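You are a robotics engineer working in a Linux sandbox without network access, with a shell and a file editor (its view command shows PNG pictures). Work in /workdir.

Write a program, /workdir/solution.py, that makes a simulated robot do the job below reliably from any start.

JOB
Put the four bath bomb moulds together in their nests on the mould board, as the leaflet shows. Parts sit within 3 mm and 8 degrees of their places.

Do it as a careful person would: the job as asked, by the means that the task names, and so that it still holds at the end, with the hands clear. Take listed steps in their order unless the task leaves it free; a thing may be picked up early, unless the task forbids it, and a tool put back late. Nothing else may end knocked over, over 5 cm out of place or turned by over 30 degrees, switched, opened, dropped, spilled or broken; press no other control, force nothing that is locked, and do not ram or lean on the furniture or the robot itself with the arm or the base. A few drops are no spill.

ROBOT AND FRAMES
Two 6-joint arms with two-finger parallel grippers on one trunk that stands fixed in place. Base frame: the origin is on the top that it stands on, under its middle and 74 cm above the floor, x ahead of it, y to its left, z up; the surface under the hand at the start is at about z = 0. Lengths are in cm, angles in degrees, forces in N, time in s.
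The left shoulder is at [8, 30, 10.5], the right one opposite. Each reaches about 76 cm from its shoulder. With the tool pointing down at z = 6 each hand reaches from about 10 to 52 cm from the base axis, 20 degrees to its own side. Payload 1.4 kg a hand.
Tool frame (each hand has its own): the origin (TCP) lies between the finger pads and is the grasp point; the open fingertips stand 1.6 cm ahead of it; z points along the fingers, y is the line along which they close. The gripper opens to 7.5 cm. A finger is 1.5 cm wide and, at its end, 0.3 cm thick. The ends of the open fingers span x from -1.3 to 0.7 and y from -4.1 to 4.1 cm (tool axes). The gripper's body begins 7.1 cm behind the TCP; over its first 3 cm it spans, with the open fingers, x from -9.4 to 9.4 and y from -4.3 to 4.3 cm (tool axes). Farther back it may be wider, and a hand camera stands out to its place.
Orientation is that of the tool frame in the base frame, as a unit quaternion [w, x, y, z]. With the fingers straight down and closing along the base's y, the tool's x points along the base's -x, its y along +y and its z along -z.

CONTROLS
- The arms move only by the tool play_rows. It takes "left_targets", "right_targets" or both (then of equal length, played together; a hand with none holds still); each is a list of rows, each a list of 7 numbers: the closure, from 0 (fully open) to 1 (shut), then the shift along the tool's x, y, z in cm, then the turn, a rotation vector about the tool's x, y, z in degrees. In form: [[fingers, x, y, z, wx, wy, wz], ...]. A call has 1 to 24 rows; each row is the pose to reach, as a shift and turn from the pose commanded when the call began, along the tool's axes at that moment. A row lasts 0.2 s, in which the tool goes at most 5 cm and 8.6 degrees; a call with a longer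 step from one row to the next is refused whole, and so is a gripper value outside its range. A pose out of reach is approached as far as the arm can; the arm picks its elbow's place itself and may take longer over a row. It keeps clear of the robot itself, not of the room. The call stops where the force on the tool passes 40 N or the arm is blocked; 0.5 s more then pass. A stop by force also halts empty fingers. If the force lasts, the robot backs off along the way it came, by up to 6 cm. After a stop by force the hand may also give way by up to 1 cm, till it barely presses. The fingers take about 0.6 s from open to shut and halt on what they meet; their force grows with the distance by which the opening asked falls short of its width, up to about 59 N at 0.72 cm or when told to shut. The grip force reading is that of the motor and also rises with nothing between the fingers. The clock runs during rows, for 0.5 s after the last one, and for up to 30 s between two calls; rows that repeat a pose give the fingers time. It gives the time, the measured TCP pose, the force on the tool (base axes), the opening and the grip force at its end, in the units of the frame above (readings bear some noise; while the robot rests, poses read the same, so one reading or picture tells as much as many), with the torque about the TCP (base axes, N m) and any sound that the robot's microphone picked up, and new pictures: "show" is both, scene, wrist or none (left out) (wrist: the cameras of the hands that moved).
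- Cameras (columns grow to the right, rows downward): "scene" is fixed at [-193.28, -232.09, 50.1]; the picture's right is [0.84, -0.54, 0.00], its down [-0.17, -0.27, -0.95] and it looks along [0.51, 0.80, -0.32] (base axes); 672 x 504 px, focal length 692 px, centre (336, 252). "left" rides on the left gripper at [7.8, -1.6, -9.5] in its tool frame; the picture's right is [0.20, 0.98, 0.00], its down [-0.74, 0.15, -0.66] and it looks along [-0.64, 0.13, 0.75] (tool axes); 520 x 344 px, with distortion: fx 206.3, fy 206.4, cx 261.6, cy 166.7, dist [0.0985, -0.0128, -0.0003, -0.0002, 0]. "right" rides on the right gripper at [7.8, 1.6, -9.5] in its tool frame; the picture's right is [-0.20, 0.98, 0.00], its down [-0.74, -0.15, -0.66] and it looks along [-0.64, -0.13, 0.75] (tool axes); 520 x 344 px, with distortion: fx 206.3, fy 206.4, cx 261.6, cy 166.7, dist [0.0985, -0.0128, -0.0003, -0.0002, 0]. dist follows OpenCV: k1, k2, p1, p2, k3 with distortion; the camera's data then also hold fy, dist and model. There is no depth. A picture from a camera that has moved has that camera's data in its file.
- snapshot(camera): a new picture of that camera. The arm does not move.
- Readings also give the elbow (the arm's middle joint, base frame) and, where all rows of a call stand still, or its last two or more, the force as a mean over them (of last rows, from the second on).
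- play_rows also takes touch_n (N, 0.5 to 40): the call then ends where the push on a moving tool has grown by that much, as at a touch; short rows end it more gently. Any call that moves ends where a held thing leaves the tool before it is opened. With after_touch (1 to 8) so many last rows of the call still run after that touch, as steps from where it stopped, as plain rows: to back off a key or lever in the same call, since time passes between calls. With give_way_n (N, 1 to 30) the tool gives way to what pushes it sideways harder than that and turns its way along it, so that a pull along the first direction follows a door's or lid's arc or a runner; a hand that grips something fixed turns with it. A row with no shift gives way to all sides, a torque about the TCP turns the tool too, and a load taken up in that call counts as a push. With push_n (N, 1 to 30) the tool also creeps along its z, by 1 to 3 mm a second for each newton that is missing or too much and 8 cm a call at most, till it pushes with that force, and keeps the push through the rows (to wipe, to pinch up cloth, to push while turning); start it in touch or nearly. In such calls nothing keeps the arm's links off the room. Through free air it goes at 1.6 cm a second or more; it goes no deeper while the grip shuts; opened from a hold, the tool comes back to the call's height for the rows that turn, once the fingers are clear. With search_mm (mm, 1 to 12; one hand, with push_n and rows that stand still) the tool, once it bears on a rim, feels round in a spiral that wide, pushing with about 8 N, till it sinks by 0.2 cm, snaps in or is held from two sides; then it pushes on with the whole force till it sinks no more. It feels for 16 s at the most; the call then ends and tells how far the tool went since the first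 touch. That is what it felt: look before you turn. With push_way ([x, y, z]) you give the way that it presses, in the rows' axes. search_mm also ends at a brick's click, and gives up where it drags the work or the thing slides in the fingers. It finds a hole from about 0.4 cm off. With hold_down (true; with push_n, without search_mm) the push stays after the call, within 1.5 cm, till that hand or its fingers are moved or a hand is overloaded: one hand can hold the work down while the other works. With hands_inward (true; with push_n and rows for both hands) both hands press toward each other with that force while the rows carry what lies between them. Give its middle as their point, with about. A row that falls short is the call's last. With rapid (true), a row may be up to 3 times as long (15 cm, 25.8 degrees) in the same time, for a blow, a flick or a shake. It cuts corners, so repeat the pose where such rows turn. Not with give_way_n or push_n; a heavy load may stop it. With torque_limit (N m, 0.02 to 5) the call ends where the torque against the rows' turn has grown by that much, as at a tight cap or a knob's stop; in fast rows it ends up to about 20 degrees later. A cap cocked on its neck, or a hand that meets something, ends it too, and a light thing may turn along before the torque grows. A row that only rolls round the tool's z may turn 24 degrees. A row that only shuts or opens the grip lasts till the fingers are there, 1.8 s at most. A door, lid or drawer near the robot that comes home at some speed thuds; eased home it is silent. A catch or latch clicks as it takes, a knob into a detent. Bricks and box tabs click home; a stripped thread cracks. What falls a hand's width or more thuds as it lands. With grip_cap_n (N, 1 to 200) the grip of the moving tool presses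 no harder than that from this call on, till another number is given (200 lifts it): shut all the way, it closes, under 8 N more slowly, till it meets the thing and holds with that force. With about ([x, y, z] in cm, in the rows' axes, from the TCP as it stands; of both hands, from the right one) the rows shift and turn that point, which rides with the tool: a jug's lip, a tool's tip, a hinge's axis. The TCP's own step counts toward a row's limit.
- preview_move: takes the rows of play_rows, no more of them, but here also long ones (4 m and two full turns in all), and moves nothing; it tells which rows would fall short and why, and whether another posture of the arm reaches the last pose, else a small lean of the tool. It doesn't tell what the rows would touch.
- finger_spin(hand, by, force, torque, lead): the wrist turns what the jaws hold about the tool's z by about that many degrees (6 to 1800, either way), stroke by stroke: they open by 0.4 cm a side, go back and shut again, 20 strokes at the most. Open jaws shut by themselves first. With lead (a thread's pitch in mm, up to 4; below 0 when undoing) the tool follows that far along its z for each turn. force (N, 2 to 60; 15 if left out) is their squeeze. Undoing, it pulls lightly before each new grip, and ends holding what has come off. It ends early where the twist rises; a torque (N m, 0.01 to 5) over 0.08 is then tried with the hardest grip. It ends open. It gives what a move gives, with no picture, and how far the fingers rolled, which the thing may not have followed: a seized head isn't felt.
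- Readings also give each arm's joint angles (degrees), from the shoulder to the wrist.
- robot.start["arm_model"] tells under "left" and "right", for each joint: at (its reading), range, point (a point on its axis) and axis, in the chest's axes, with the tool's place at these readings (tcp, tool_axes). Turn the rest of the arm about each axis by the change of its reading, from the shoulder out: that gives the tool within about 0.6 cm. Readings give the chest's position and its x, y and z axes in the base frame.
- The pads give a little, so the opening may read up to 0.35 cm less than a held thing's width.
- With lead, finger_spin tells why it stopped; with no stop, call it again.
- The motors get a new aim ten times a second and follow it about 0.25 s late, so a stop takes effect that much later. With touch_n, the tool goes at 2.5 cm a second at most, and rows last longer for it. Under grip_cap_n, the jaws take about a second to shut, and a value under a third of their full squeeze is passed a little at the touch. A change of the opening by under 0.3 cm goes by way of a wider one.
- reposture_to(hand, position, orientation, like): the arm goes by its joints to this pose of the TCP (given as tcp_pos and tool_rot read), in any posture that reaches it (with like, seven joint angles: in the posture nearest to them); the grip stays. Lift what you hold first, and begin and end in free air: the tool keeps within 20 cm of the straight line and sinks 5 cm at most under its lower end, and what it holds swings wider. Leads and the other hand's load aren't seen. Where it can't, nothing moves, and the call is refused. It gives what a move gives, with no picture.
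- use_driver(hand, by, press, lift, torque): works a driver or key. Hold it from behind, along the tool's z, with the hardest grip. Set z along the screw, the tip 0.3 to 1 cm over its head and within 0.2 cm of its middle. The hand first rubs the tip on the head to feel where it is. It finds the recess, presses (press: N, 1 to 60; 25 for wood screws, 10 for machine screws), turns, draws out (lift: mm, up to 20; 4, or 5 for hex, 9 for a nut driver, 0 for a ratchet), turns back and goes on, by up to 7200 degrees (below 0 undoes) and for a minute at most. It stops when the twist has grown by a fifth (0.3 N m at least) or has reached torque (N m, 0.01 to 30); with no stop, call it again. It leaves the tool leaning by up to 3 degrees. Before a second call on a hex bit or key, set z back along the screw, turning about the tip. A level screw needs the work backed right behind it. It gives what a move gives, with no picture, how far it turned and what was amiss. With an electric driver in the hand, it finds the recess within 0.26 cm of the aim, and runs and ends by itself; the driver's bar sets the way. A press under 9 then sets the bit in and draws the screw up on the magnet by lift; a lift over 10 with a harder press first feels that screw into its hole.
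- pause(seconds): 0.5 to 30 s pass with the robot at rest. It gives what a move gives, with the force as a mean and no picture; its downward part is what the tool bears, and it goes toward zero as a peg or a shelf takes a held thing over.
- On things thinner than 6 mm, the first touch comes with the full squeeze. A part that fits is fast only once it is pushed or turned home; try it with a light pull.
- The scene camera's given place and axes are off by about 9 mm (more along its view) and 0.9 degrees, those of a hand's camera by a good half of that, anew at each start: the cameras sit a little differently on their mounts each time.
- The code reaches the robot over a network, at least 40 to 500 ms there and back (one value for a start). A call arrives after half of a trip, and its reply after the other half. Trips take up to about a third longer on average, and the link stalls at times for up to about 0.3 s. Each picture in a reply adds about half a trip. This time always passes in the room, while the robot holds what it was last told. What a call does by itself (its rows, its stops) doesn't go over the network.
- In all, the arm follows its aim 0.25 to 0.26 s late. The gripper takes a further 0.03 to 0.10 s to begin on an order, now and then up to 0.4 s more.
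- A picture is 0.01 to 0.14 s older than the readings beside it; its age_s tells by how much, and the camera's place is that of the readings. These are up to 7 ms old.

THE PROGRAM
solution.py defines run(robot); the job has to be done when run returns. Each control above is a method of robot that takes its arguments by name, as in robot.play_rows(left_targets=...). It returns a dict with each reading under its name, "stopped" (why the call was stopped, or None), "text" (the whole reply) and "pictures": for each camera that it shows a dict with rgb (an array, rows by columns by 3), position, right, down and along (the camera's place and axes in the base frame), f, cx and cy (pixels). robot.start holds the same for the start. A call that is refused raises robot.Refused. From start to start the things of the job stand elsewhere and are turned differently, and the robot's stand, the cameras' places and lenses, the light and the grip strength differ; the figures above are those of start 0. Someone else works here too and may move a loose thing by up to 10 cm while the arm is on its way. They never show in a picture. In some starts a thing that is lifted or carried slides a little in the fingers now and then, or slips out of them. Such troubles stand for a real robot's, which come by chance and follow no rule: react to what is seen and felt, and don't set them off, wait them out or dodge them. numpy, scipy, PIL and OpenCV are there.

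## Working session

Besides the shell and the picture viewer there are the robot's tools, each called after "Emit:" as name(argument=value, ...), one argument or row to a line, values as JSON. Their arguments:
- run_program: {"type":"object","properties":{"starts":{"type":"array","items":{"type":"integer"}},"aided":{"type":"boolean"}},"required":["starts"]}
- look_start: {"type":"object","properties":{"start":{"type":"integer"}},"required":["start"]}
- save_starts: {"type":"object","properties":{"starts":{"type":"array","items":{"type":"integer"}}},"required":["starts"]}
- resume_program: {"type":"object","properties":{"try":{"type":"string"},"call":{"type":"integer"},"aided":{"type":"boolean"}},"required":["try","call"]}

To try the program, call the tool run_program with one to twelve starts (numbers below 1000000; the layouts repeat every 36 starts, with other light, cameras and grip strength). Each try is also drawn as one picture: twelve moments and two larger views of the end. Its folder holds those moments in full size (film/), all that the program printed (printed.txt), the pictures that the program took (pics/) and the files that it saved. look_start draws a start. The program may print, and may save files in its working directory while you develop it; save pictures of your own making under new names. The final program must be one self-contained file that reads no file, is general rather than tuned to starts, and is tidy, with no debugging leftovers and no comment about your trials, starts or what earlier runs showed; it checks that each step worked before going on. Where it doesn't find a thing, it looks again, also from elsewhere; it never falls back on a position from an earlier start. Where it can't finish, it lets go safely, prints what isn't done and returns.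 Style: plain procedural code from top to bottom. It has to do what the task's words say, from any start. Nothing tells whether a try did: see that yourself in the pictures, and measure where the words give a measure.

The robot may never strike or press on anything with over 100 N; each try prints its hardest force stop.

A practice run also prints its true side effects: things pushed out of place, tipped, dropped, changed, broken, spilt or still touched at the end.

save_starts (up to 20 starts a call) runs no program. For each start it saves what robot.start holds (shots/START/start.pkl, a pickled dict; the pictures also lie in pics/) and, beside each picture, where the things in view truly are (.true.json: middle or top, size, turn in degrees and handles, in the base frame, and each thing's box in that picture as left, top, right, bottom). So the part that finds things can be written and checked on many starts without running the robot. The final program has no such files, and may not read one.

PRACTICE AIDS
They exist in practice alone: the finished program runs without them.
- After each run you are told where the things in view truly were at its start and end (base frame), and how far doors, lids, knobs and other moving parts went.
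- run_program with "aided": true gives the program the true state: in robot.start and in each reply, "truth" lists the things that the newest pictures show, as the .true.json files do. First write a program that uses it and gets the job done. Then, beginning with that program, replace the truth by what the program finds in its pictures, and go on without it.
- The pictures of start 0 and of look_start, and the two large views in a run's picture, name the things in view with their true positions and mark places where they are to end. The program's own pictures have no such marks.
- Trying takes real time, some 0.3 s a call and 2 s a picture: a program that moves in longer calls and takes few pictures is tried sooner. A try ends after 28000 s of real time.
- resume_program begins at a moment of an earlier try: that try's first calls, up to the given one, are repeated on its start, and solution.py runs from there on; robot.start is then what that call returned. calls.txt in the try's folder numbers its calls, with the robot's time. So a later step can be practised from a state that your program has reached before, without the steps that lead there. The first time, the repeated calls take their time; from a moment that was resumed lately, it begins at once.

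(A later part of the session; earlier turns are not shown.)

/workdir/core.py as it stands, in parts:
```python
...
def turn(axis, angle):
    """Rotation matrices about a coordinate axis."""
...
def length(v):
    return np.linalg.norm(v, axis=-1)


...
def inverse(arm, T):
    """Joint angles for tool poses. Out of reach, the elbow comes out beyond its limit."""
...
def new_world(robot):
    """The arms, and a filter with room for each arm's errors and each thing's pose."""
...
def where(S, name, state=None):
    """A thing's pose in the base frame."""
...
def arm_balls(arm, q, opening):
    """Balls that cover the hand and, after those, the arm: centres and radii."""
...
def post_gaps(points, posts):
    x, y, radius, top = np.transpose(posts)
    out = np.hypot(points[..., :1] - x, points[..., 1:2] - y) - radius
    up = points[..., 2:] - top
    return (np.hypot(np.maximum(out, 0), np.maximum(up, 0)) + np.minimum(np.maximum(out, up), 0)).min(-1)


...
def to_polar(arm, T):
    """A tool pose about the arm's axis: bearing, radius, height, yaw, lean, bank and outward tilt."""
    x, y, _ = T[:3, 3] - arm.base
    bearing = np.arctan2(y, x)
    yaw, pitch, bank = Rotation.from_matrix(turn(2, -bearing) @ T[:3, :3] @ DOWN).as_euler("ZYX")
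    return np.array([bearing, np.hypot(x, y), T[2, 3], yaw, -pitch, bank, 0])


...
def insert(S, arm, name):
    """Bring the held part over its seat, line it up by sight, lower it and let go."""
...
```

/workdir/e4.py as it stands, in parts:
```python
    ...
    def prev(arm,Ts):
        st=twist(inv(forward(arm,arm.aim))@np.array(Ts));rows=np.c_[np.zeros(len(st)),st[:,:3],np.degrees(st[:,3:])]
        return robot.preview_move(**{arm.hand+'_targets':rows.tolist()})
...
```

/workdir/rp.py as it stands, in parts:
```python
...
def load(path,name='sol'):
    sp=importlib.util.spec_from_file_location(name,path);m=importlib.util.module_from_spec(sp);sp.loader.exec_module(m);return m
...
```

```bash
cd /workdir && cat src/d_job.py src/z_dev.py; cat mk.sh rp.py
```

```text
# ---------------------------------------------------------------- planning grasps

def grasps_of(name):
    """Tool poses in a part's frame, with the part's width between the pads and a cost for each."""
    family, kind = name.split()
    outline = SHAPES[name].prisms[2 if kind == "plunger" else 0][0]
    if kind == "plunger" or family == "round":
        lines = [(angle, 0) for angle in range(0, 180, 15)]
    else:
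        lines = {"heart": [(40.5, 0), (-40.5, 0), (0, 0.4)], "hexagon": [(30, 0), (90, 0), (150, 0)],
                 "star": [(72 * k, 0) for k in range(5)]}[family]
    depth = {"base": 0.88, "plunger": 1.15}.get(kind, 2.2)
    rows = []
    for angle, cost in lines:
        axes = turn(2, rad(angle))[:2, :2]
        across, along = (outline @ axes).T
        ends = [along[across > across.max() - 0.04], along[across < across.min() + 0.04]]
        centre = axes @ [(across.max() + across.min()) / 2, (max(map(min, ends)) + min(map(max, ends))) / 2]
        if kind == "plunger" or family == "round":
            centre = outline.mean(0)
        for side, lean in product((90, -90), rad([-35, -25, -15, -5, 5, 12, 20, 28, 35, 42])):
            G = hand_pose((0, 0, 0), rad(angle + side), lean)
            pad, tips = apply(G, [(-0.15, 0, 1.6 - depth / 2)])[0], apply(G, FINGER_POINTS[:2])
            G[:3, 3] = (*(centre - pad[:2]), HEIGHT[kind] - depth - tips[:, 2].min())
            rows.append((G, np.ptp(across), cost + ((lean - rad(14)) / rad(28)) ** 2))
    return Record(**dict(zip(("poses", "widths", "costs"), map(np.array, zip(*rows)))), depth=depth)


GRASPS = {name: grasps_of(name) for name in ORDER}


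def opening_for(name):
    return min(FULL_OPENING, GRASPS[name].widths.max() + (3.6 if kind_of(name) == "plunger" else 2.2))


def backed_off(T, rise):
    """Tool poses drawn back, between straight up and along the fingers, until they are higher by rise."""
    way = np.array([0, 0, 0.6]) - T[..., :3, 2]
    return pose(t=way * rise / way[..., 2:]) @ T


def pick_costs(S, arm, name, T):
    """For tool poses at a part: how awkward it is to get there with open fingers."""
    opening = opening_for(name)
    skip = [name]
    if S.things[name].on == "board":
        skip += ["board"] + [other for other in ORDER if family_of(other) == family_of(name)]
    return (pose_costs(S, arm, T, opening, skip)
            + 0.5 * pose_costs(S, arm, backed_off(T, GRASPS[name].depth + 2.5), opening, skip))


def holder_of(name):
    """The part that another one goes over or into, if any."""
    family, kind = name.split()
    tube = family + (" sleeve" if family + " sleeve" in ORDER else " cup")
    return {"sleeve": family + " base", "plunger": tube}.get(kind)


def seat_of(name):
    """A part's place in the board's frame, and how high above it the part begins to engage."""
    rest, entry = 0, HEIGHT["base"] if kind_of(name) == "sleeve" else RIM_TOP - BOARD_TOP
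    if kind_of(name) == "plunger":
        rest = CUP_FLOOR if kind_of(holder_of(name)) == "cup" else HEIGHT["base"]
        entry = HEIGHT["sleeve"] - rest
    return flat(*NEST[family_of(name)], BOARD_TOP + rest), entry


def turns_of(name):
    return flat(0, 0, 0, np.arange(SYMMETRY[family_of(name)]) * period_of(name))


def seat_costs(S, arm, name, grasps):
    """For each grasp and each of the part's like turns: how awkward it is to seat it."""
    seat, entry = seat_of(name)
    T = where(S, "board") @ seat @ turns_of(name) @ grasps[:, None]
    opening = GRASPS[name].widths.max() + 1.2
    skip = ["board"] + [other for other in ORDER if family_of(other) == family_of(name)]
    return (pose_costs(S, arm, T, opening, skip) + pose_costs(S, arm, raised(T, entry + 1.5), opening, skip)) * 0.7


def plain_cells(S, view, xs, ys):
    """Which cells of the table a picture shows to be bare, and which it shows at all."""
    grey = cv2.GaussianBlur(view.image.mean(2), (0, 0), 1.0)
    slope = np.hypot(*np.gradient(np.log(grey + 20)))
    busy = ((slope > 0.022) | (length(view.chroma) > 0.05)).astype(np.uint8)
    busy, shown = from_above(S, view, cv2.dilate(busy, np.ones((5, 5))), xs, ys, 0.0)
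    return shown & (busy == 0), shown


def free_spots(S, name):
    """Bare places on the table, well away from everything else, to set a part down."""
    xs, ys = np.arange(10, 46, 0.5), np.arange(-40, 40, 0.5) + S.leaflet[1, 3]
    disc = cv2.getStructuringElement(cv2.MORPH_ELLIPSE, (15, 15))
    bare = np.any([cv2.erode(plain_cells(S, view, xs, ys)[0].astype(np.uint8), disc, borderValue=0)
                   for view in S.views], 0)
    spots = vector(*np.meshgrid(xs, ys), 0.0)[::3, ::3][bare[::3, ::3]]
    posts = [post for other, thing in S.things.items() if other not in ("board", name) and thing.on not in HANDS
             for post in posts_of(S, other)] + [(0, 0, 8, 9)] + [(*arm.base[:2], 10, 9) for arm in S.arms.values()]
    gaps = [post_gaps(spots, posts + S.shunned), hull_gaps(spots, apply(S.leaflet, leaflet_boxes()[0] - (0, 0, 1))),
            hull_gaps(spots, apply(where(S, "board"), box_corners((-9, -9, -9), (9, 9, 9)))) + 1]
    chosen = []
    for spot in spots[np.argsort(-np.min(gaps, 0))][:np.sum(np.min(gaps, 0) > 5)]:
        if all(length(spot - other) > 4 for other in chosen):
            chosen.append(spot)
    return np.reshape(chosen, (-1, 3))


def rest_costs(S, name, rests):
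    """For poses of a part on the table: how awkward it is to bring it from there to its seat."""
    grasps, best = GRASPS[name], np.full(rests.shape[:-2], np.inf)
    for arm in S.arms.values():
        costs = grasps.costs + seat_costs(S, arm, name, grasps.poses).min(1)
        for k in np.argsort(costs)[:24]:
            if costs[k] < np.inf:
                T = rests @ grasps.poses[k]
                best = np.minimum(best, costs[k] + 1.5 * pose_costs(S, arm, T, opening_for(name), [name]))
    return best


def rests_for(S, name):
    spots = free_spots(S, name)
    rests = flat(spots[:, :1], spots[:, 1:2], 0.1, rad(np.arange(0, 360, 30))).reshape(-1, 4, 4)
    return rests, rest_costs(S, name, rests)


def plan_move(S, name):
    """Choose an arm and a grasp that bring a part to its seat or, failing that, to a better place."""
    grasps, plans, picks = GRASPS[name], [], {}
    for hand, arm in S.arms.items():
        picks[hand] = grasps.costs + pick_costs(S, arm, name, where(S, name) @ grasps.poses)
        picks[hand] += [2 * S.failed.count((name, hand, k)) for k in range(len(grasps.costs))]
        costs = picks[hand] + seat_costs(S, arm, name, grasps.poses).min(1)
        plans.append(Record(cost=costs.min(), arm=arm, grasp=costs.argmin(), rest=None))
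    if min(plan.cost for plan in plans) > 3:
        rests, onward = rests_for(S, name)
        for hand, arm in S.arms.items():
            for k in np.argsort(picks[hand])[:10]:
                if picks[hand][k] < np.inf and len(rests):
                    costs = onward + 1.5 * pose_costs(S, arm, rests @ grasps.poses[k], opening_for(name), [name])
                    plans.append(Record(cost=picks[hand][k] + costs.min() + 2, arm=arm, grasp=k,
                                        rest=rests[costs.argmin()]))
    plan = min(plans, key=lambda plan: plan.cost)
    if plan.cost == np.inf:
        raise Trouble("no grasp brings the %s to its nest" % name)
    return plan


# ---------------------------------------------------------------- picking and placing

def on_board(S):
    return ["board"] + [name for name, thing in S.things.items() if thing.on == "board"]


def move_thing(S, name, on, spread):
    """Note that a part, where it is now, has passed to a hand, the board or the table."""
    under = tool_now(S, S.arms[on]) if on in HANDS else where(S, "board") if on == "board" else np.eye(4)
    set_thing(S, name, on, inv(under) @ where(S, name), spread)


def see_part(S, arm, name):
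    """Look whether a part that is not held is still there, or near by."""
    view = look(S, arm)
    if S.things[name].on == "board":
        return name in observe(S, view, on_board(S))
    S.views.append(view)
    return name in find_parts(S, view, [name])


def pick(S, name):
    """Plan, check by sight that the part is still as planned, grip it and lift it."""
    for _ in range(4):
        plan = plan_move(S, name)
        arm, grasps = plan.arm, GRASPS[name]
        G, planned = grasps.poses[plan.grasp], where(S, name)
        S.failed.append((name, arm.hand, plan.grasp))
        set_opening(S, arm, opening_for(name))
        travel(S, arm, backed_off(planned @ G, grasps.depth + 2.5))
        if not see_part(S, arm, name):
            raise Lost(name)
        S.failed.pop()
        change = twist(inv(planned) @ where(S, name))
        if length(change[:3]) < 1.5 and length(change[3:]) < rad(12):
            break
    else:
        raise Trouble("the %s does not keep its place" % name)
    S.failed.append((name, arm.hand, plan.grasp))
    for rise, tolerance in ((grasps.depth + 1.0, 0.15), (0.3, 0.1)):
        creep(S, arm, backed_off(where(S, name) @ G, rise), tolerance, 2)
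        if name not in observe(S, look(S, arm), [name]):
            creep(S, arm, backed_off(tool_now(S, arm), grasps.depth + 2.5 - rise), 0.3, 1)
            raise Trouble("the %s is not where it was" % name)
    creep(S, arm, where(S, name) @ G, 0.07)
    set_opening(S, arm, 0)
    stand(S, arm)
    move_thing(S, name, arm.hand, (0.25, 0.15, 2, 5))
    arm.held, arm.width = name, grasps.widths[plan.grasp]
    check_grip(arm)
    lift = seat_of(name)[1] + 1 if np.any(where(S, name)[2, 3] > 1) else 2.0
    creep(S, arm, raised(tool_now(S, arm), lift), 0.3, 1)
    see_load(S, arm, look(S, arm))
    S.failed.pop()
    return plan


def check_grip(arm):
    if not -0.9 < arm.opening - arm.width < 0.5:
        raise Trouble("the %s is not between the fingers as it should be" % arm.held)


def see_load(S, arm, view):
    """Measure how the part sits in the fingers."""
    name = arm.held
    check_grip(arm)
    T = own_pose(S, name)
    guesses = [(arm.hand, T, (0.3, 0.3, 4, 6))]
    guesses += [(arm.hand, pose(turn(1, rad(swing)), (0, 0, slide)) @ T, (0.4, 0.4, 6, 6))
                for slide, swing in ((0.6, 0), (0, 14), (0, -14), (0.6, 14), (0.6, -14))]
    if not (locate(S, view, name, guesses[:1], (12, 8, 5, 3, 3, 2, 2), 0.65)
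            or locate(S, view, name, guesses, (16, 12, 8, 5, 3, 3, 2, 2), 0.55)):
        raise Trouble("the %s does not show in the fingers" % name)


def carry(S, arm, T, tolerance=0.05, tries=3):
    """Creep until the held part is at T."""
    creep(S, arm, T @ inv(own_pose(S, arm.held)), tolerance, tries)
    check_grip(arm)


def see_work(S, arm):
    """One picture of the held part and the board, which shows how they stand to each other."""
    view, name = look(S, arm), arm.held
    check_grip(arm)
    loosen(S, name, (0.015, 0.015, 0.15, 0.15))
    loosen(S, "board", (0.01, 0, 0, 0.03))
    seen = observe(S, view, on_board(S) + [name])
    if name not in seen:
        see_load(S, arm, view)
    if not set(seen) - {name}:
        if not (find_board(S, view) and observe(S, view, on_board(S) + [name])):
            raise Lost("board")


def miss_of(name, T, goal):
    """How far a part's bottom outline is off to the side of a goal, and how far above it."""
    outline = SHAPES[name].prisms[0][0] * (family_of(name) != "round")
    points = np.c_[outline, np.zeros(len(outline))]
    off = apply(inv(goal) @ T, points) - points
    return length(off[:, :2]).max(), off[:, 2].mean()


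def let_go(S, arm, on):
    """Open the fingers a little and draw them out over the part."""
    name = arm.held
    move_thing(S, name, on, (0.15, 0.1, 1.5, 3))
    arm.held = None
    set_opening(S, arm, arm.opening + 1.4)
    stand(S, arm)
    creep(S, arm, backed_off(tool_now(S, arm), GRASPS[name].depth + 2.5), 0.5, 1)


def insert(S, arm, name):
    """Bring the held part over its seat, line it up by sight, lower it and let go."""
    seat, entry = seat_of(name)
    holder, kin = holder_of(name), [other for other in ORDER if family_of(other) == family_of(name)]
    for _ in range(4):
        costs = seat_costs(S, arm, name, inv(own_pose(S, name))[None])[0]
        if costs.min() == np.inf:
            raise Trouble("this grasp does not reach the nest of the %s" % name)
        like, board = turns_of(name)[costs.argmin()], where(S, "board")
        over = raised(board @ seat @ like @ inv(own_pose(S, name)), entry + np.arange(5, 1, -0.5))
        travel(S, arm, over[np.argmax(pose_costs(S, arm, over, arm.opening, kin) < np.inf)])
        see_work(S, arm)
        change = twist(inv(board) @ where(S, "board"))
        if length(change[:3]) < 1.5 and length(change[3:]) < rad(8):
            break

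    def goal(height, toward_holder):
        """The part's pose at a height over its seat, drawn a share of the way to where its holder stands."""
        off = np.zeros(6)
        if holder:
            T = inv(seat) @ own_pose(S, holder)
            off = np.r_[T[:2, 3], 0, 0, 0, wrap(yaw_of(T), period_of(name)) * (family_of(name) != "round")]
        return raised(where(S, "board") @ seat @ nudge(off * toward_holder) @ like, height)

    def line_up(height, toward_holder, tolerance, looks):
        for _ in range(looks):
            carry(S, arm, goal(height, toward_holder), tolerance / 2)
            see_work(S, arm)
            aside, above = miss_of(name, where(S, name), goal(height, toward_holder))
            if aside < tolerance and abs(above) < 0.15:
                break
        return aside, above

    if line_up(entry + 1.2, 1, 0.2, 3)[0] > 0.5 or line_up(entry + 0.35, 1, 0.06, 5)[0] > 0.13:
        raise Trouble("the %s cannot be lined up" % name)
    heights = {"sleeve": [(entry - 0.45, 0.9), (0.6, 0.3)], "plunger": [(entry - 0.5, 1), (entry / 2, 1)]}
    for height, toward_holder in heights.get(kind_of(name), []):
        carry(S, arm, goal(height, toward_holder), 0.06, 2)
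    for attempt in range(2):
        last = goal(0.15 if kind_of(name) == "plunger" else 0.03, 0.8 if kind_of(name) == "plunger" else 0.2)
        carry(S, arm, last, 0.06, 2)
        see_work(S, arm)
        aside, above = miss_of(name, where(S, name), last)
        if aside < 0.15 and above < 0.17:
            break
    if above > 0.25 or tilt_of(where(S, name)) > rad(4):
        carry(S, arm, raised(where(S, name), max(entry + 1 - above, 1)), 0.3, 1)
        raise Trouble("the %s does not go down" % name)
    let_go(S, arm, "board")


def is_seated(S, name):
    seat = seat_of(name)[0]
    T = inv(seat) @ own_pose(S, name)
    turned = abs(wrap(yaw_of(T), period_of(name))) * (family_of(name) != "round")
    return length(T[:2, 3]) < 0.25 and abs(T[2, 3]) < 0.2 and turned < rad(6) and tilt_of(T) < rad(4)


def set_down(S, arm, name, rest):
    """Stand the held part on the table, having looked that the place is bare."""
    over = raised(rest @ inv(own_pose(S, name)), np.arange(7, 2, -1.0))
    travel(S, arm, over[np.argmax(pose_costs(S, arm, over, arm.opening) < np.inf)])
    view = look(S, arm)
    see_load(S, arm, view)
    view.free &= cv2.dilate(silhouette(arm.lens, name, in_camera(S, view, name)).astype(np.uint8),
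                            np.ones((17, 17))) == 0
    bare, shown = plain_cells(S, view, *(rest[:2, 3:] + np.arange(-2.5, 2.6, 0.5)))
    if (shown & ~bare).sum() > 25:
        S.shunned.append((*rest[:2, 3], 0, 9))
        raise Trouble("the place for the %s is taken" % name)
    carry(S, arm, raised(rest, 1.2), 0.2, 2)
    carry(S, arm, rest, 0.1, 2)
    let_go(S, arm, "table")


def put_in_place(S, name):
    if name not in S.things and not search_parts(S, [name]):
        raise Trouble("the %s is not to be seen" % name)
    plan = pick(S, name)
    if plan.rest is not None:
        return set_down(S, plan.arm, name, plan.rest)
    insert(S, plan.arm, name)
    if see_part(S, plan.arm, name) and is_seated(S, name):
        S.done.append(name)


def run(robot):
    S = new_world(robot)
    survey(S)
    study_board(S)
    for view in S.views:
        find_parts(S, view, ORDER)
    missing = [name for name in ORDER if name not in S.things]
    if missing:
        search_parts(S, missing)
    find_leaflet(S, S.views)
    for name in ORDER:
        for _ in range(3):
            if name not in S.done:
                put_in_place(S, name)
    for arm in S.arms.values():
        park(S, arm)


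# ================================================================ development hooks
import pickle, time, sys, traceback
np.set_printoptions(precision=2, suppress=True, linewidth=200)
DEV = Record(log=None, calls=[], truth={}, S=None, t0=time.time(), n=0, fits=[], fresh=set(), shots={}, open=None)


def say(*a):
    print('[%d]' % len(DEV.calls), *a, file=DEV.log, flush=True)


class Proxy:
    def __init__(self, robot):
        self.r, self.start, self.Refused = robot, robot.start, robot.Refused
        self.note(robot.start)

    def note(self, reply):
        if reply.get('pictures'):
            DEV.fresh = set()
        for t in reply.get('truth') or []:
            DEV.truth[t['name']] = t
            DEV.fresh.add(t['name'])

    def __getattr__(self, name):
        def call(**k):
            if DEV.open is not None:
                DEV.shots[DEV.open]['after'], DEV.open = snap(DEV.S), None
            try:
                reply = getattr(self.r, name)(**k)
            except self.Refused as e:
                DEV.calls.append((name, k, str(e)))
                say('REFUSED', name, e)
                raise
            keep = dict(reply)
            keep['pictures'] = {c: dict(p, rgb=cv2.imencode('.png', p['rgb'])[1]) for c, p in (reply.get('pictures') or {}).items()}
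            keep['aim'] = {h: a.aim for h, a in DEV.S.arms.items()}
            DEV.calls.append((name, k, keep))
            self.note(reply)
            if reply.get('stopped'):
                say('STOPPED', reply['stopped'])
            for line in reply['text'].split('\n'):
                if 'sound' in line or 'heard' in line or 'short' in line:
                    say('TEXT', line[:200])
            return reply
        return call


def true_pose(name):
    key = 'mould board' if name == 'board' else name.replace(' ', ' mould ')
    t = DEV.truth.get(key)
    if not t or key not in DEV.fresh:
        return None
    T = flat(*t['centre'][:2], t['foot_top_z'][0], rad(t['yaw']))
    return T @ flat(0, -.15, 0) if 'star' in name else T


def compare(S, name):
    W = true_pose(name)
    if W is None or name not in S.things:
        return ''
    E = where(S, name)
    if S.things[name].on != 'table' and true_pose('board') is not None:
        W, E = inv(true_pose('board')) @ W, inv(where(S, 'board')) @ E
    return 'err %s' % np.r_[E[:3, 3] - W[:3, 3], np.degrees(wrap(yaw_of(E) - yaw_of(W), period_of(name))) * ('round' not in name)]


def hook(name, after=None, before=None):
    f = globals()[name]

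    def g(*a, **k):
        if before:
            before(*a, **k)
        r = f(*a, **k)
        if after:
            after(r, *a, **k)
        return r
    globals()[name] = g


def fits():
    r = DEV.fits[-3:]
    DEV.fits = []
    return ' | '.join(r)


def short(n):
    return n if n == 'board' else n[:3] + n.split()[1][0]


def rel(S, name):
    T = inv(where(S, 'board') @ seat_of(name)[0]) @ where(S, name)
    return 'rel %s' % np.r_[T[:3, 3], np.degrees([tilt_of(T), wrap(yaw_of(T), period_of(name))])]


def snap(S):
    return dict(things={n: dict(vars(t)) for n, t in S.things.items()}, state=S.state.copy(), cov=S.cov.copy(), done=list(S.done), leaflet=S.leaflet,
                arms={h: {k: v for k, v in vars(a).items() if k != 'lens'} for h, a in S.arms.items()})


def looked(view, S, arm):
    DEV.open = len(DEV.calls)
    DEV.shots[DEV.open] = dict(hand=arm.hand, before=snap(S), after=snap(S), truth={k: DEV.truth[k] for k in DEV.fresh}, by=sys._getframe(2).f_code.co_name)


hook('look', looked)
hook('new_world', lambda r, *a: setattr(DEV, 'S', r))
hook('fit_edges', lambda r, *a: DEV.fits.append('s%d ' % r.surprise + ' '.join('%s %d/%.2f' % (short(n), *v) for n, v in r.fits.items())))
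hook('find_board', lambda r, S, v: say('find_board', v.arm.hand, r, compare(S, 'board'), fits()))
hook('find_leaflet', lambda r, S, v: say('leaflet', r, r and (S.leaflet[:2, 3], round(np.degrees(yaw_of(S.leaflet)), 1))))
hook('find_parts', lambda r, S, v, w: say('find_parts', [(short(n), where(S, n)[:3, 3], compare(S, n)) for n in r] if len(w) == 1 else [short(n) for n in r], fits() if len(w) == 1 else fits()[:0]))
hook('observe', lambda r, S, v, names, *a: say('  observe', [short(n) for n in names if n not in r] or '', compare(S, names[-1]), rel(S, names[-1]) if len(names) > 1 else '', fits()))
hook('see_load', lambda r, S, arm, v: say('  load', arm.held, 'w %.2f/%.2f' % (arm.opening, arm.width), fits()))
hook('plan_move', lambda r, S, name: say('PLAN', name, r.arm.hand, 'cost %.2f' % r.cost, 'polar', to_polar(r.arm, where(S, name) @ GRASPS[name].poses[r.grasp])[:5] * [57.3, 1, 1, 57.3, 57.3], 'rest', None if r.rest is None else r.rest[:2, 3]))
hook('is_seated', lambda r, S, name: say('SEATED' if r else 'NOT SEATED', name, rel(S, name)))
hook('search', before=lambda *a: say('SEARCH'))
_run = run


def run(robot):
    DEV.log = open('log.txt', 'w')
    DEV.calls, DEV.t0, DEV.shots, DEV.open, DEV.truth = [], time.time(), {}, None, {}
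    try:
        _run(Proxy(robot))
    except Exception:
        say(traceback.format_exc())
        print(traceback.format_exc()[-400:])
    S = DEV.S
    print('done', len(S.done), 'calls', len(DEV.calls), 'real', round(time.time() - DEV.t0), 'cpu', round(time.process_time()))
    for h, arm in S.arms.items():
        say(h, np.degrees(S.state[arm.slot][:9]), S.state[arm.slot][9:12], np.degrees(S.state[arm.slot][12:15]))
    pickle.dump(dict(start=robot.start, calls=DEV.calls, shots=DEV.shots), open('calls.pkl', 'wb'))
#!/bin/bash
cd /workdir
cat src/a_base.py src/b_see.py src/c_move.py src/d_job.py > core.py
cat core.py src/z_dev.py > solution.py
python3 -c "import solution"
# replay a recorded run offline; keeps snapshots of the world at every picture
import pickle,sys,copy,importlib.util,cv2,numpy as np,os,io
def load(path,name='sol'):
    sp=importlib.util.spec_from_file_location(name,path);m=importlib.util.module_from_spec(sp);sp.loader.exec_module(m);return m
class End(BaseException): pass
class Fake:
    class Refused(Exception): pass
    def __init__(s,D,stop): s.D=D;s.start=D['start'];s.i=0;s.stop=stop
    def __getattr__(s,name):
        def call(**k):
            if s.i>=min(len(s.D['calls']),s.stop): raise End
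            n,kk,r=s.D['calls'][s.i]
            if n!=name or set(k)!=set(kk):
                print('diverged at',s.i+1)
                if 'show' in k:
                    while 'show' not in s.D['calls'][s.i][1]: s.i+=1
                else: s.i-=1
            n,kk,r=s.D['calls'][s.i];s.i+=1
            if isinstance(r,str): raise s.Refused(r)
            r=dict(r);r['pictures']={c:dict(p,rgb=cv2.imdecode(p['rgb'],1)) for c,p in r['pictures'].items()}
            return r
        return call
def snap(S):
    T=copy.copy(S);T.robot=None;T.arms={h:copy.copy(a) for h,a in S.arms.items()};T.things=dict(S.things);T.state=S.state.copy();T.cov=S.cov.copy();T.done=list(S.done);T.views=list(S.views);T.failed=list(S.failed);return T
def replay(folder,stop=10**9,src=None,keep=None):
    m=load(src or folder+'/solution.py');D=pickle.load(open(folder+'/calls.pkl','rb'));F=Fake(D,stop);shots={};cur=[]
    m.DEV.log=io.StringIO();look=m.look;play=m.play
    def close():
        if cur: cur.pop().after=snap(m.DEV.S)
    def pl(*a,**k):
        close();return play(*a,**k)
    def lk(S,arm):
        v=look(S,arm)
        if keep is None or F.i in keep:
            r=m.Record(before=snap(S),view=copy.copy(v),truth=dict(m.DEV.truth),fresh=set(m.DEV.fresh));r.view.arm=r.before.arms[arm.hand];shots[F.i]=r;cur.append(r)
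        return v
    m.look=lk;m.play=pl
    try: m._run(m.Proxy(F))
    except End: pass
    except Exception as e: print('ended',repr(e))
    close();return m,shots
def overlay(m,S,view,names=None,sc=4,box=None,about=None,marks=True):
    im=cv2.resize(view.rgb,None,fx=sc,fy=sc,interpolation=cv2.INTER_CUBIC);view=copy.copy(view);view.arm=S.arms[view.arm.hand]
    for n in names or S.things:
        if n not in S.things or not marks: continue
        k,o=m.visible_edges(S,view,n,S.state)
        for u,b in zip(m.pixels(view.arm.lens,m.apply(m.in_camera(S,view,n),m.SHAPES[n].points[k])),o):
            cv2.circle(im,tuple(int(round(x)) for x in (u+.5)*sc-.5),1,(0,255,0) if b else (0,128,255),-1)
    if box:
        c=m.pixels(view.arm.lens,m.apply(m.in_camera(S,view,about),[(0,0,1.5)]))[0]*sc
        im=cv2.getRectSubPix(im,(box,box),(float(int(c[0])),float(int(c[1]))))
    return np.ascontiguousarray(im[::-1,::-1])
def sheet(ims,cols,fn='/workdir/tmp/m.png'):
    H=max(i.shape[0] for i in ims);W=max(i.shape[1] for i in ims)
    ims=[np.pad(i,((0,H-i.shape[0]),(0,W-i.shape[1]),(0,0))) for i in ims]
    while len(ims)%cols: ims.append(ims[0]*0)
    cv2.imwrite(fn,np.vstack([np.hstack(ims[i:i+cols]) for i in range(0,len(ims),cols)])[...,::-1])

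_R={}
def shot(m,folder,i,when='before'):
    """world and view at picture call i of a run, rebuilt with module m"""
    if folder not in _R:
        _R.clear();D=pickle.load(open(folder+'/calls.pkl','rb'));_R[folder]=D,m.new_world(m.Record(start=D['start']))
    D,S0=_R[folder];sh=D['shots'][i];d=sh[when];S=snap(S0)
    S.things={n:m.Record(**t) for n,t in d['things'].items()};S.state=d['state'].copy();S.cov=d['cov'].copy();S.done=list(d['done']);S.leaflet=d['leaflet']
    for h,a in S.arms.items(): vars(a).update(d['arms'][h])
    p=D['calls'][i-1][2]['pictures'][sh['hand']];v=m.make_view(S.arms[sh['hand']],dict(p,rgb=cv2.imdecode(p['rgb'],1)));v.truth=sh['truth'];v.by=sh['by']
    return S,v
def run_of(folder): return pickle.load(open(folder+'/calls.pkl','rb'))
```

```bash
cd /workdir && cat e4.py; python3 - <<'E'
import pickle,collections,re
P=pickle.load(open('runs/008_start16/prev.pkl','rb'))
print(len(P))
c=collections.Counter((p[0],re.sub(r'-?\d+\.?\d*','#',p[3])[:260]) for p in P)
for k,v in c.most_common(12): print(v,k)
E
```

```text
import pickle
def run(robot):
    S=new_world(robot);rng=np.random.default_rng(1);out=[]
    for arm in S.arms.values():
        swing_to(S, arm, np.r_[to_polar(arm, tool_now(S, arm))[0], home_of(arm)[1:]]);swing_to(S, arm, home_of(arm))
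    def prev(arm,Ts):
        st=twist(inv(forward(arm,arm.aim))@np.array(Ts));rows=np.c_[np.zeros(len(st)),st[:,:3],np.degrees(st[:,3:])]
        return robot.preview_move(**{arm.hand+'_targets':rows.tolist()})
    def sync(arm,p):
        swing_to(S,arm,p);T=from_polar(arm,p);x,y,z,w=Rotation.from_matrix(T[:3,:3]).as_quat();q=inverse(arm,T)
        take_readings(arm,robot.reposture_to(hand=arm.hand,position=T[:3,3].tolist(),orientation=[w,x,y,z]));arm.aim=q
    arm=S.arms['left'];sync(arm,(0,22,14,0,.1,0,0));n=0
    while len(out)<260:
        p=np.r_[rng.uniform(-.8,.8),rng.uniform(7.5,16),rng.uniform(1.5,9),rad(rng.uniform(-110,110)),rad(rng.uniform(-40,15)),0,0]
        T=from_polar(arm,p)
        if joint_room(inverse(arm,T))<rad(2): continue
        v=p.copy();v[1]=22;v[2]=9
        if joint_room(inverse(arm,from_polar(arm,v)))<rad(2): continue
        r=prev(arm,[from_polar(arm,v),T]);out.append(('base','left',T,r['text']))
        if n<3: print({k:v for k,v in r.items() if k!='pictures'});n+=1
    sync(arm,(-.8,26,14,0,.2,0,0))
    while len(out)<460:
        a=rng.uniform(-1.3,1.3);d=rng.uniform(6,13);X=np.array([d*np.cos(a),d*np.sin(a),rng.uniform(1.5,14)]);b=np.arctan2(*(X-arm.base)[1::-1])
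        p=np.r_[b,length((X-arm.base)[:2]),X[2],rad(rng.uniform(-110,110)),rad(rng.uniform(-20,30)),0,0];T=from_polar(arm,p)
        v=p.copy();v[0]=-.8
        if min(joint_room(inverse(arm,T)),joint_room(inverse(arm,from_polar(arm,v))))<rad(2): continue
        out.append(('mast','left',T,prev(arm,[from_polar(arm,v),T])['text']))
    pickle.dump(out,open('prev.pkl','wb'))
460
135 ('base', 'every row is in reach')
104 ('mast', 'every row is in reach')
87 ('base', "left hand would fall short: row # (row #: the arm would meet the robot's body; short by # cm and # degrees; no clear posture reaches the last pose from here; it does with the tool turned by [#, #, #] degrees about the base axes)")
57 ('mast', "left hand would fall short: row # (row #: the arm would meet the robot's body; short by # cm and # degrees; no clear posture reaches the last pose from here; it does with the tool turned by [#, #, #] degrees about the base axes)")
38 ('base', "left hand would fall short: row # (row #: the arm would meet the robot's body; short by # cm and # degrees; no clear posture reaches the last pose from here)")
35 ('mast', "left hand would fall short: row # (row #: the arm would meet the robot's body; short by # cm and # degrees; no clear posture reaches the last pose from here)")
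2 ('mast', "left hand would fall short: row # (row #: the arm would meet the robot's body; short by # cm and # degrees; another posture of the arm reaches the last pose)")
1 ('mast', 'left hand would fall short: row # (row #: the arm would meet the other arm; short by # cm and # degrees; no clear posture reaches the last pose from here; it does with the tool turned by [#, #, #] degrees about the base axes)')
1 ('mast', "left hand would fall short: row #, # (row #: the arm would meet the robot's body; short by # cm and # degrees; no clear posture reaches the last pose from here; it does with the tool turned by [#, #, #] degrees about the base axes)")
```

```bash
cd /workdir && export OMP_NUM_THREADS=1 OPENBLAS_NUM_THREADS=1 && cat > tmp/ko.py <<'E'
import pickle,sys,itertools,numpy as np
sys.path.insert(0,'/workdir')
import core as m
P=pickle.load(open('runs/008_start16/prev.pkl','rb'))
D=pickle.load(open('runs/007_start9/calls.pkl','rb'))
S=m.new_world(m.Record(start=D['start']));arm=S.arms['left'];print(arm.base)
for tag in ('base','mast'):
    Ts=np.array([p[2] for p in P if p[0]==tag]);ok=np.array([p[3].startswith('every') for p in P if p[0]==tag])
    q=m.inverse(arm,Ts);pts,rad,nh=m.arm_balls(arm,q,7.5)
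    if tag=='mast': nh=len(rad)
    pts=pts[:,:nh];rad=rad[:nh]
    c=arm.base[:2] if tag=='base' else np.zeros(2)
    res=[]
    for cx in (-2,-1,0,1,2):
      for R in np.arange(2,10,.5):
        for top in (3,5,7,9,11,13,15,18,99):
            g=(m.post_gaps(pts,[(c[0]+cx,c[1],R,top)])-rad).min(-1)
            res.append((((g>0)!=ok).sum(),((g>0)&~ok).sum(),'cyl',cx,R,top))
    for hx in np.arange(2,9,.5):
      for hy in np.arange(2,9,.5):
        for top in (3,5,7,9,11,13,15,18,99):
            d=abs(pts[...,:2]-c)-[hx,hy];d=np.concatenate([d,pts[...,2:]-top],-1)
            g=(m.length(np.maximum(d,0))+np.minimum(d.max(-1),0)-rad).min(-1)
            res.append((((g>0)!=ok).sum(),((g>0)&~ok).sum(),'box',hx,hy,top))
    res.sort(key=lambda r:r[0]);print(tag,len(ok),res[:8])
    print([r for r in res if r[1]==0][:5])
    if tag=='base':
        pol=np.array([m.to_polar(arm,T) for T in Ts])
        import matplotlib;matplotlib.use('Agg');import matplotlib.pyplot as plt
        f,a=plt.subplots(1,3,figsize=(13,4.5))
        a[0].scatter(pol[:,1],np.degrees(pol[:,3]),c=np.where(ok,'g','r'));a[1].scatter(pol[:,1],np.degrees(pol[:,4]),c=np.where(ok,'g','r'));a[2].scatter(pol[:,1],pol[:,2],c=np.where(ok,'g','r'))
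        plt.savefig('tmp/m.png',dpi=70)
E
python3 tmp/ko.py
```

```text
[ 5.99 30.02 10.48]
base 260 [(np.int64(18), np.int64(8), 'cyl', -1, np.float64(7.0), 15), (np.int64(19), np.int64(12), 'cyl', 0, np.float64(6.0), 15), (np.int64(19), np.int64(14), 'cyl', 1, np.float64(5.0), 15), (np.int64(20), np.int64(5), 'cyl', -2, np.float64(8.0), 15), (np.int64(20), np.int64(6), 'cyl', 0, np.float64(6.5), 15), (np.int64(21), np.int64(18), 'cyl', -1, np.float64(7.0), 13), (np.int64(21), np.int64(14), 'cyl', 2, np.float64(4.5), 15), (np.int64(23), np.int64(15), 'cyl', -2, np.float64(7.5), 15)]
[(np.int64(38), np.int64(0), 'box', np.float64(6.0), np.float64(5.5), 18), (np.int64(38), np.int64(0), 'box', np.float64(6.0), np.float64(5.5), 99), (np.int64(42), np.int64(0), 'box', np.float64(6.0), np.float64(6.0), 18), (np.int64(42), np.int64(0), 'box', np.float64(6.0), np.float64(6.0), 99), (np.int64(46), np.int64(0), 'box', np.float64(6.0), np.float64(6.5), 18)]Traceback (most recent call last):
  File "/workdir/tmp/ko.py", line 29, in <module>
    import matplotlib;matplotlib.use('Agg');import matplotlib.pyplot as plt
    ^^^^^^^^^^^^^^^^^
ModuleNotFoundError: No module named 'matplotlib'
```

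```bash
cd /workdir && export OMP_NUM_THREADS=1 OPENBLAS_NUM_THREADS=1 && cat > tmp/ko.py <<'E'
import pickle,sys,itertools,numpy as np
from scipy.optimize import minimize
sys.path.insert(0,'/workdir')
import core as m
np.set_printoptions(precision=1,suppress=True,linewidth=200)
P=pickle.load(open('runs/008_start16/prev.pkl','rb'))
D=pickle.load(open('runs/007_start9/calls.pkl','rb'))
S=m.new_world(m.Record(start=D['start']));arm=S.arms['left'];print(arm.base)
for tag in ('base','mast'):
    Ts=np.array([p[2] for p in P if p[0]==tag]);ok=np.array([p[3].startswith('every') for p in P if p[0]==tag])
    q=m.inverse(arm,Ts);pts,rad,nh=m.arm_balls(arm,q,7.5)
    c=arm.base[:2] if tag=='base' else np.zeros(2)
    # hand + wrist links (not upper arm)
    use=np.arange(len(rad))<nh+4
    pts=pts[:,use];rad=rad[use]
    res=[]
    for w in (-9,-2,-1,0,1):
      r2=rad.copy();r2[nh:]+=w
      for cx in (-1,0,1):
       for R in np.arange(2,10,.5):
        for top in (5,9,11,13,15,18,25,99):
            g=(m.post_gaps(pts,[(c[0]+cx,c[1],R,top)])-r2).min(-1)
            res.append((int(((g>0)!=ok).sum()),int(((g>0)&~ok).sum()),w,cx,float(R),top))
    res.sort(key=lambda r:r[0]);print(tag,len(ok),res[:8])
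    print([r for r in res if r[1]<=1][:5])
    if tag=='base':
        pol=np.array([m.to_polar(arm,T) for T in Ts])*[57.3,1,1,57.3,57.3,1,1]
        k=np.flatnonzero(pol[:,1]<10.5);k=k[np.argsort(abs(pol[k,3]))]
        for i in k: print(ok[i],pol[i,1:5])
E
python3 tmp/ko.py
```

```text
[ 6.  30.  10.5]
base 260 [(18, 8, -9, -1, 7.0, 15), (18, 8, -2, -1, 7.0, 15), (18, 8, -1, -1, 7.0, 15), (18, 8, 0, -1, 7.0, 15), (18, 8, 1, -1, 7.0, 15), (19, 12, -9, 0, 6.0, 15), (19, 14, -9, 1, 5.0, 15), (19, 12, -2, 0, 6.0, 15)]
[(32, 1, -9, -1, 7.5, 18), (32, 1, -2, -1, 7.5, 18), (32, 1, -1, -1, 7.5, 18), (32, 1, 0, -1, 7.5, 18), (32, 1, 1, -1, 7.5, 18)]
False [ 7.7  1.8  3.  -8.5]
False [  8.7   4.6   4.5 -19.3]
False [  9.4   3.   -5.9 -21.2]
False [ 9.3  7.4 -7.4  8.8]
False [  8.1   6.  -10.7 -21.3]
False [  8.9   4.8 -13.1  -5.2]
False [ 9.6  6.4 13.9  2.1]
False [ 9.3  6.  17.   5.3]
False [ 9.1  4.1 17.3 -4.1]
True [  8.8   7.2  18.1 -10.2]
False [ 10.3   5.6 -21.6 -20.7]
True [ 8.4  7.9 23.9 13.7]
False [ 10.    5.6 -24.2  -3.8]
False [ 9.2  3.6 24.2  6. ]
False [ 10.2   8.9 -24.9   8.7]
False [  8.4   6.2 -26.1  -0.1]
True [  9.3   8.5  26.4 -15.6]
False [10.   5.  28.2 -2.4]
True [ 10.2   7.  -28.6 -23.6]
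False [ 8.3  2.  30.3 -5.4]
False [  7.7   8.6  31.2 -13.3]
False [  8.8   3.   32.7 -25.4]
True [ 10.5   2.1  33.1 -19.7]
False [  7.9   8.  -36.4 -22.5]
False [ 7.8  2.9 38.7 -8.6]
False [ 10.3   6.9 -39.4  -1.9]
False [ 8.8  2.  40.  10.8]
False [  8.1   7.9 -40.4 -28.6]
False [  8.2   5.7 -40.9   6.2]
False [  7.7   2.7 -41.4 -10.7]
False [ 8.5  8.7 42.3  5.8]
True [  9.5   7.9  46.7 -29. ]
False [  8.4   3.  -47.4 -22.7]
False [  9.5   8.3 -48.3  13.9]
False [ 7.6  6.3 48.6  6. ]
False [  7.8   7.3  49.1 -23.7]
False [ 9.3  2.  52.  12.9]
False [10.   2.2 53.2 -4.2]
False [  8.4   5.4 -54.3 -24.3]
False [ 9.9  3.2 54.3 12.8]
False [ 8.2  2.5 55.3 -1.2]
False [  8.1   6.2  55.7 -32.2]
False [  8.3   8.7  55.9 -21.4]
False [ 8.1  3.4 58.1 -1.6]
False [  9.1   4.4 -58.8   6.3]
True [  9.    1.8  59.3 -35.4]
False [  9.6   5.7  59.3 -24.2]
False [ 8.5  6.2 61.1 -6.3]
False [  7.7   2.1 -62.2 -17.2]
False [  9.6   7.3 -63.3   5.7]
False [10.3  5.4 63.3 -2.1]
False [  8.4   6.8 -64.9  12.1]
False [  8.6   4.5 -65.  -25.6]
False [ 8.5  5.4 66.   9. ]
False [ 9.8  6.2 66.8  8.9]
False [ 9.3  6.3 67.3 13. ]
False [ 7.9  7.7 69.  10.8]
False [  8.1   2.2  73.7 -11.5]
False [ 10.4   8.5  79.3 -23.2]
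False [ 8.9  2.1 81.9  7.8]
False [  9.4   4.  -82.3 -14.1]
False [  9.4   4.4  84.  -21.6]
False [  9.3   5.2 -88.3 -11.8]
False [ 10.5   7.2 -95.5 -30.9]
False [10.1  1.8 97.9  1.4]
False [  7.8   7.3  99.3 -27.6]
False [  8.5   1.8 -99.6 -27.3]
False [  9.8   2.5 -99.7 -30.4]
False [  9.6   3.7 100.7 -20.1]
False [ 10.5   2.9 101.3   4.2]
False [   8.9    6.1 -101.4  -35. ]
False [  7.7   2.  102.4  -4.5]
False [  7.6   5.2 104.  -24.3]
False [  8.    7.8 104.    6.1]
False [  9.5   1.9 104.1 -27. ]
False [  9.9   5.1 105.9  12.9]
False [   9.     4.5 -108.5  -25.6]
False [   8.7    8.9 -109.2  -19.9]
mast 200 [(29, 21, 1, -1, 2.0, 18), (31, 23, -9, -1, 2.0, 18), (31, 23, -2, -1, 2.0, 18), (31, 23, -1, -1, 2.0, 18), (31, 23, 0, -1, 2.0, 18), (32, 26, -9, -1, 2.5, 15), (32, 26, -2, -1, 2.5, 15), (32, 26, -1, -1, 2.5, 15)]
[(89, 1, -9, 0, 8.5, 13), (89, 1, -9, 1, 8.0, 13), (89, 1, -2, 0, 8.5, 13), (89, 1, -2, 1, 8.0, 13), (89, 1, -1, 0, 8.5, 13)]
```

```bash
cd /workdir && ls runs/008_start16 runs/008_start16/film runs/007_start9/film; python3 -c "
import cv2
for f in ['runs/007_start9/film.png']: print(cv2.imread(f).shape)"
```

```text
runs/007_start9/film:
00_0s.png
01_18s.png
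02_39s.png
03_61s.png
04_85s.png
05_108s.png
06_155s.png
07_187s.png
08_220s.png
09_258s.png
10_303s.png
11_351s.png

runs/008_start16:
calls.txt
film
film.png
pics
prev.pkl
printed.txt
solution.py

runs/008_start16/film:
00_0s.png
01_11s.png
02_16s.png
03_26s.png
04_36s.png
05_41s.png
06_51s.png
07_57s.png
08_67s.png
09_77s.png
10_82s.png
11_88s.png
(1000, 1280, 3)
```

View /workdir/runs/007_start9/film.png

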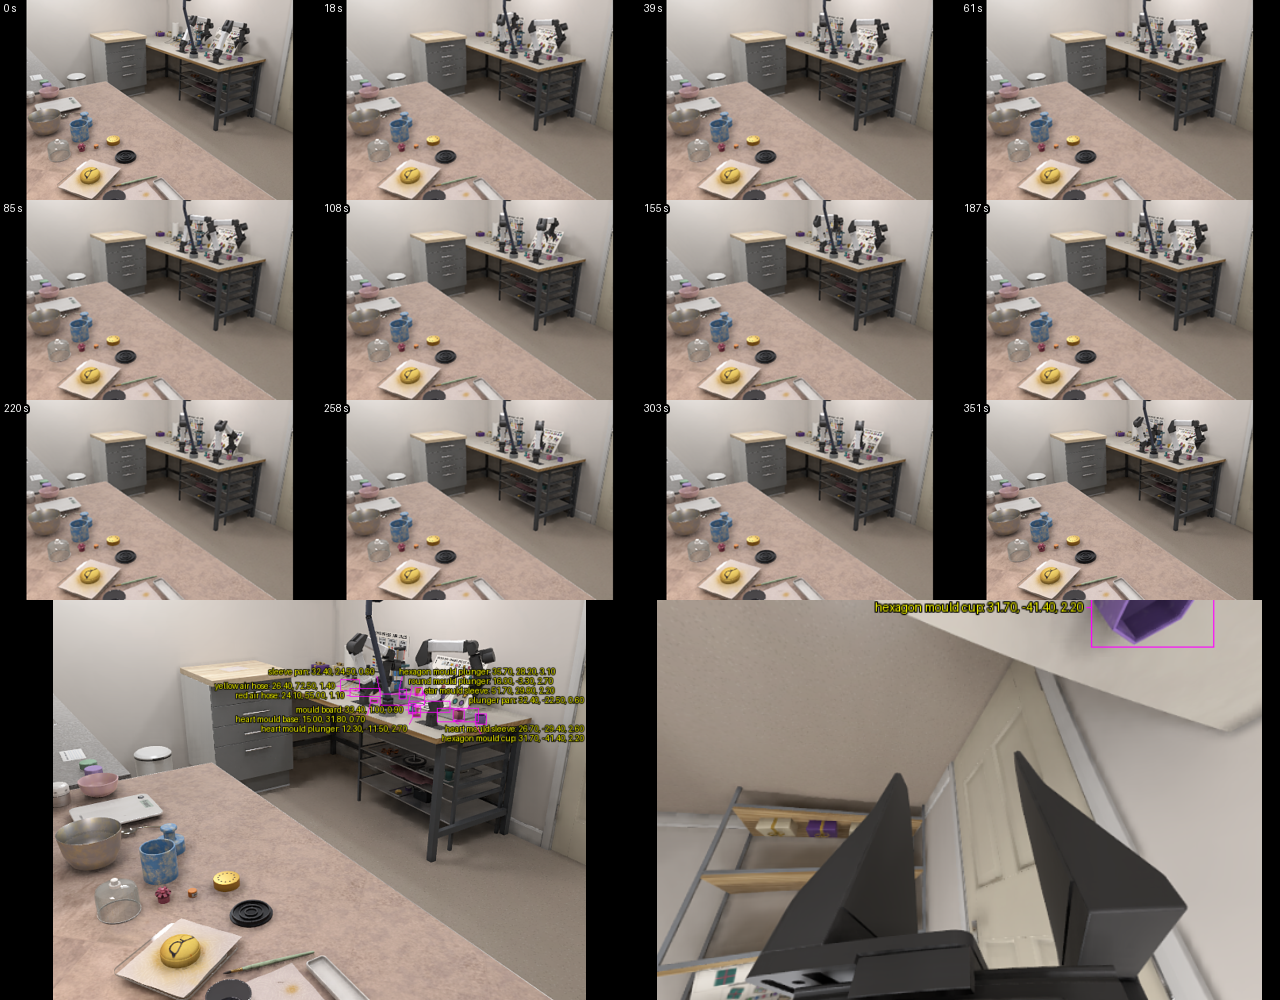

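```bash
cd /workdir && export OMP_NUM_THREADS=1 OPENBLAS_NUM_THREADS=1 && cat > tmp/ko2.py <<'E'
import pickle,sys,itertools,numpy as np,re
from scipy.optimize import differential_evolution as de
sys.path.insert(0,'/workdir')
import core as m
np.set_printoptions(precision=1,suppress=True,linewidth=200)
P=pickle.load(open('runs/008_start16/prev.pkl','rb'))
D=pickle.load(open('runs/007_start9/calls.pkl','rb'))
S=m.new_world(m.Record(start=D['start']));arm=S.arms['left']
def box(p,c,h):
    d=abs(p-c)-h
    return m.length(np.maximum(d,0))+np.minimum(d.max(-1),0)
for tag in ('base','mast'):
    PP=[p for p in P if p[0]==tag and 'other arm' not in p[3]]
    Ts=np.array([p[2] for p in PP]);ok=np.array([p[3].startswith('every') for p in PP])
    q=m.inverse(arm,Ts);pts,rad,nh=m.arm_balls(arm,q,7.5)
    use=np.arange(len(rad))<nh+4
    pts=pts[:,use]-(np.r_[arm.base[:2],0] if tag=='base' else 0);rad=rad[use]
    rot=np.einsum('nji,nkj->nki',m.turn(2,q[:,0]),pts)
    def gap(x):
        r=rad.copy();r[nh-1]=x[0];r[nh-7:nh-1]+=x[1];r[nh:]+=x[2]
        if tag=='base':
            g=np.minimum(box(pts,[0,0,0],x[3:6]),box(rot,[0,0,0],x[6:9]))
        else:
            g=np.minimum(m.post_gaps(pts,[(x[3],0,x[4],x[5])]),m.post_gaps(pts,[(x[6],0,x[7],x[8])]))
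        return (g-r).min(-1)
    def f(x): return np.log1p(np.exp(-np.where(ok,1,-1)*gap(x)/.3)).clip(0,4).sum()
    b=[(1,5),(-1,3),(-2,2)]+([(1,10),(1,12),(0,10),(1,10),(1,10),(5,20)] if tag=='base' else [(-3,3),(0,6),(10,60),(-3,3),(2,10),(0,15)])
    r=de(f,b,maxiter=60,popsize=10,seed=1,polish=False);g=gap(r.x)
    print(tag,r.x,r.fun,((g>0)!=ok).sum(),((g>0)&~ok).sum())
    for i in np.flatnonzero((g>0)!=ok): print(ok[i],round(g[i],1),Ts[i][:3,3],m.to_polar(arm,Ts[i])[:5]*[57.3,1,1,57.3,57.3],re.findall(r'short by [^;]*',PP[i][3]))
E
python3 tmp/ko2.py
```

```text
base [ 2.9  2.9  0.8  4.2  7.7  5.8  5.4  1.2 14.1] 33.88391871094667 12 5
True -0.0 [16.7 31.1  7.4] [ 5.5 10.8  7.4 23.3  7.4] []
False 0.3 [15.2 25.5  5.6] [-26.1  10.3   5.6 -21.6 -20.7] ['short by 0.4 cm and 0.0 degrees']
True -0.4 [20.8 25.8  7.4] [-16.   15.4   7.4 -24.8   7.2] []
False 0.3 [15.5 31.6  5.7] [  9.6   9.6   5.7  59.3 -24.2] ['short by 0.4 cm and 0.0 degrees']
True -0.2 [19.5 37.8  7.7] [ 29.9  15.6   7.7 -10.6   5.6] []
True -2.6 [13.1 25.5  7.9] [-32.3   8.4   7.9  23.9  13.7] []
True -0.3 [15.4 38.   8.3] [40.3 12.3  8.3 93.5  9.5] []
False 0.4 [17.4 27.4  3.9] [-13.2  11.7   3.9 -72.  -12.8] ['short by 0.5 cm and 0.0 degrees']
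True -1.0 [16.4 25.1  1.5] [-25.4  11.5   1.5  41.1   7.6] []
False 0.2 [15.2 20.6  2.7] [-45.6  13.1   2.7 -75.    9.8] ['short by 0.6 cm and 0.0 degrees']
True -0.2 [14.3 23.4  4.5] [-38.6  10.7   4.5   3.  -20.7] []
False 0.7 [13.6 32.8  6. ] [ 20.    8.1   6.  -10.7 -21.3] ['short by 2.5 cm and 0.0 degrees']
mast [ 2.6  1.9  1.8 -2.4  2.  18.8 -0.9  6.4  4.6] 38.681390250002366 15 10
False 0.3 [11.4  1.5  3.9] [-79.2  29.    3.9  71.1   7.9] ['short by 0.8 cm and 2.0 degrees']
False 0.5 [ 2.9 -5.7 11.3] [-95.   35.9  11.3  60.6  -4.4] ['short by 3.1 cm and 5.0 degrees']
False 0.1 [9.6 6.1 3.8] [ -81.3   24.2    3.8 -101.8    1.5] ['short by 2.6 cm and 6.0 degrees']
False 0.1 [11.9  3.5  8.7] [-77.4  27.2   8.7  70.8  21.1] ['short by 0.3 cm and 1.0 degrees']
True -0.0 [ 6.3 -7.   6.2] [-89.5  37.    6.2 -49.3  -8.1] []
True -0.3 [ 7.9 -1.3 10.6] [-86.4  31.4  10.6  75.9  -3.1] []
False 0.3 [ 5.2  5.2 13.7] [-91.7  24.8  13.7 -31.7  13.1] ['short by 0.9 cm and 2.0 degrees']
True -1.2 [ 7.7 -4.3 11.2] [-87.1  34.4  11.2  41.1   6.8] []
False 0.0 [9.3 2.9 3.8] [-83.1  27.3   3.8 -44.6  14.3] ['short by 1.7 cm and 4.0 degrees']
False 0.0 [4.1 6.3 8.3] [-94.5  23.7   8.3 102.6  16.5] ['short by 6.3 cm and 15.0 degrees']
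True -2.1 [ 7.3 -0.9  7.7] [-87.5  30.9   7.7  96.1  21.1] []
False 1.6 [  4.5 -11.9   2.1] [-92.1  41.9   2.1 -64.2 -10.9] ['short by 9.3 cm and 14.0 degrees']
False 4.1 [ 5.1 10.8  4.1] [-92.6  19.3   4.1 -17.9  29.4] ['short by 2.3 cm and 5.0 degrees']
False 0.2 [10.   5.8  2.5] [-80.6  24.5   2.5  99.8   7.5] ['short by 1.5 cm and 3.0 degrees']
True -0.3 [11.2 -3.5 12.7] [-81.1  33.9  12.7 -99.3  -5.3] []
```

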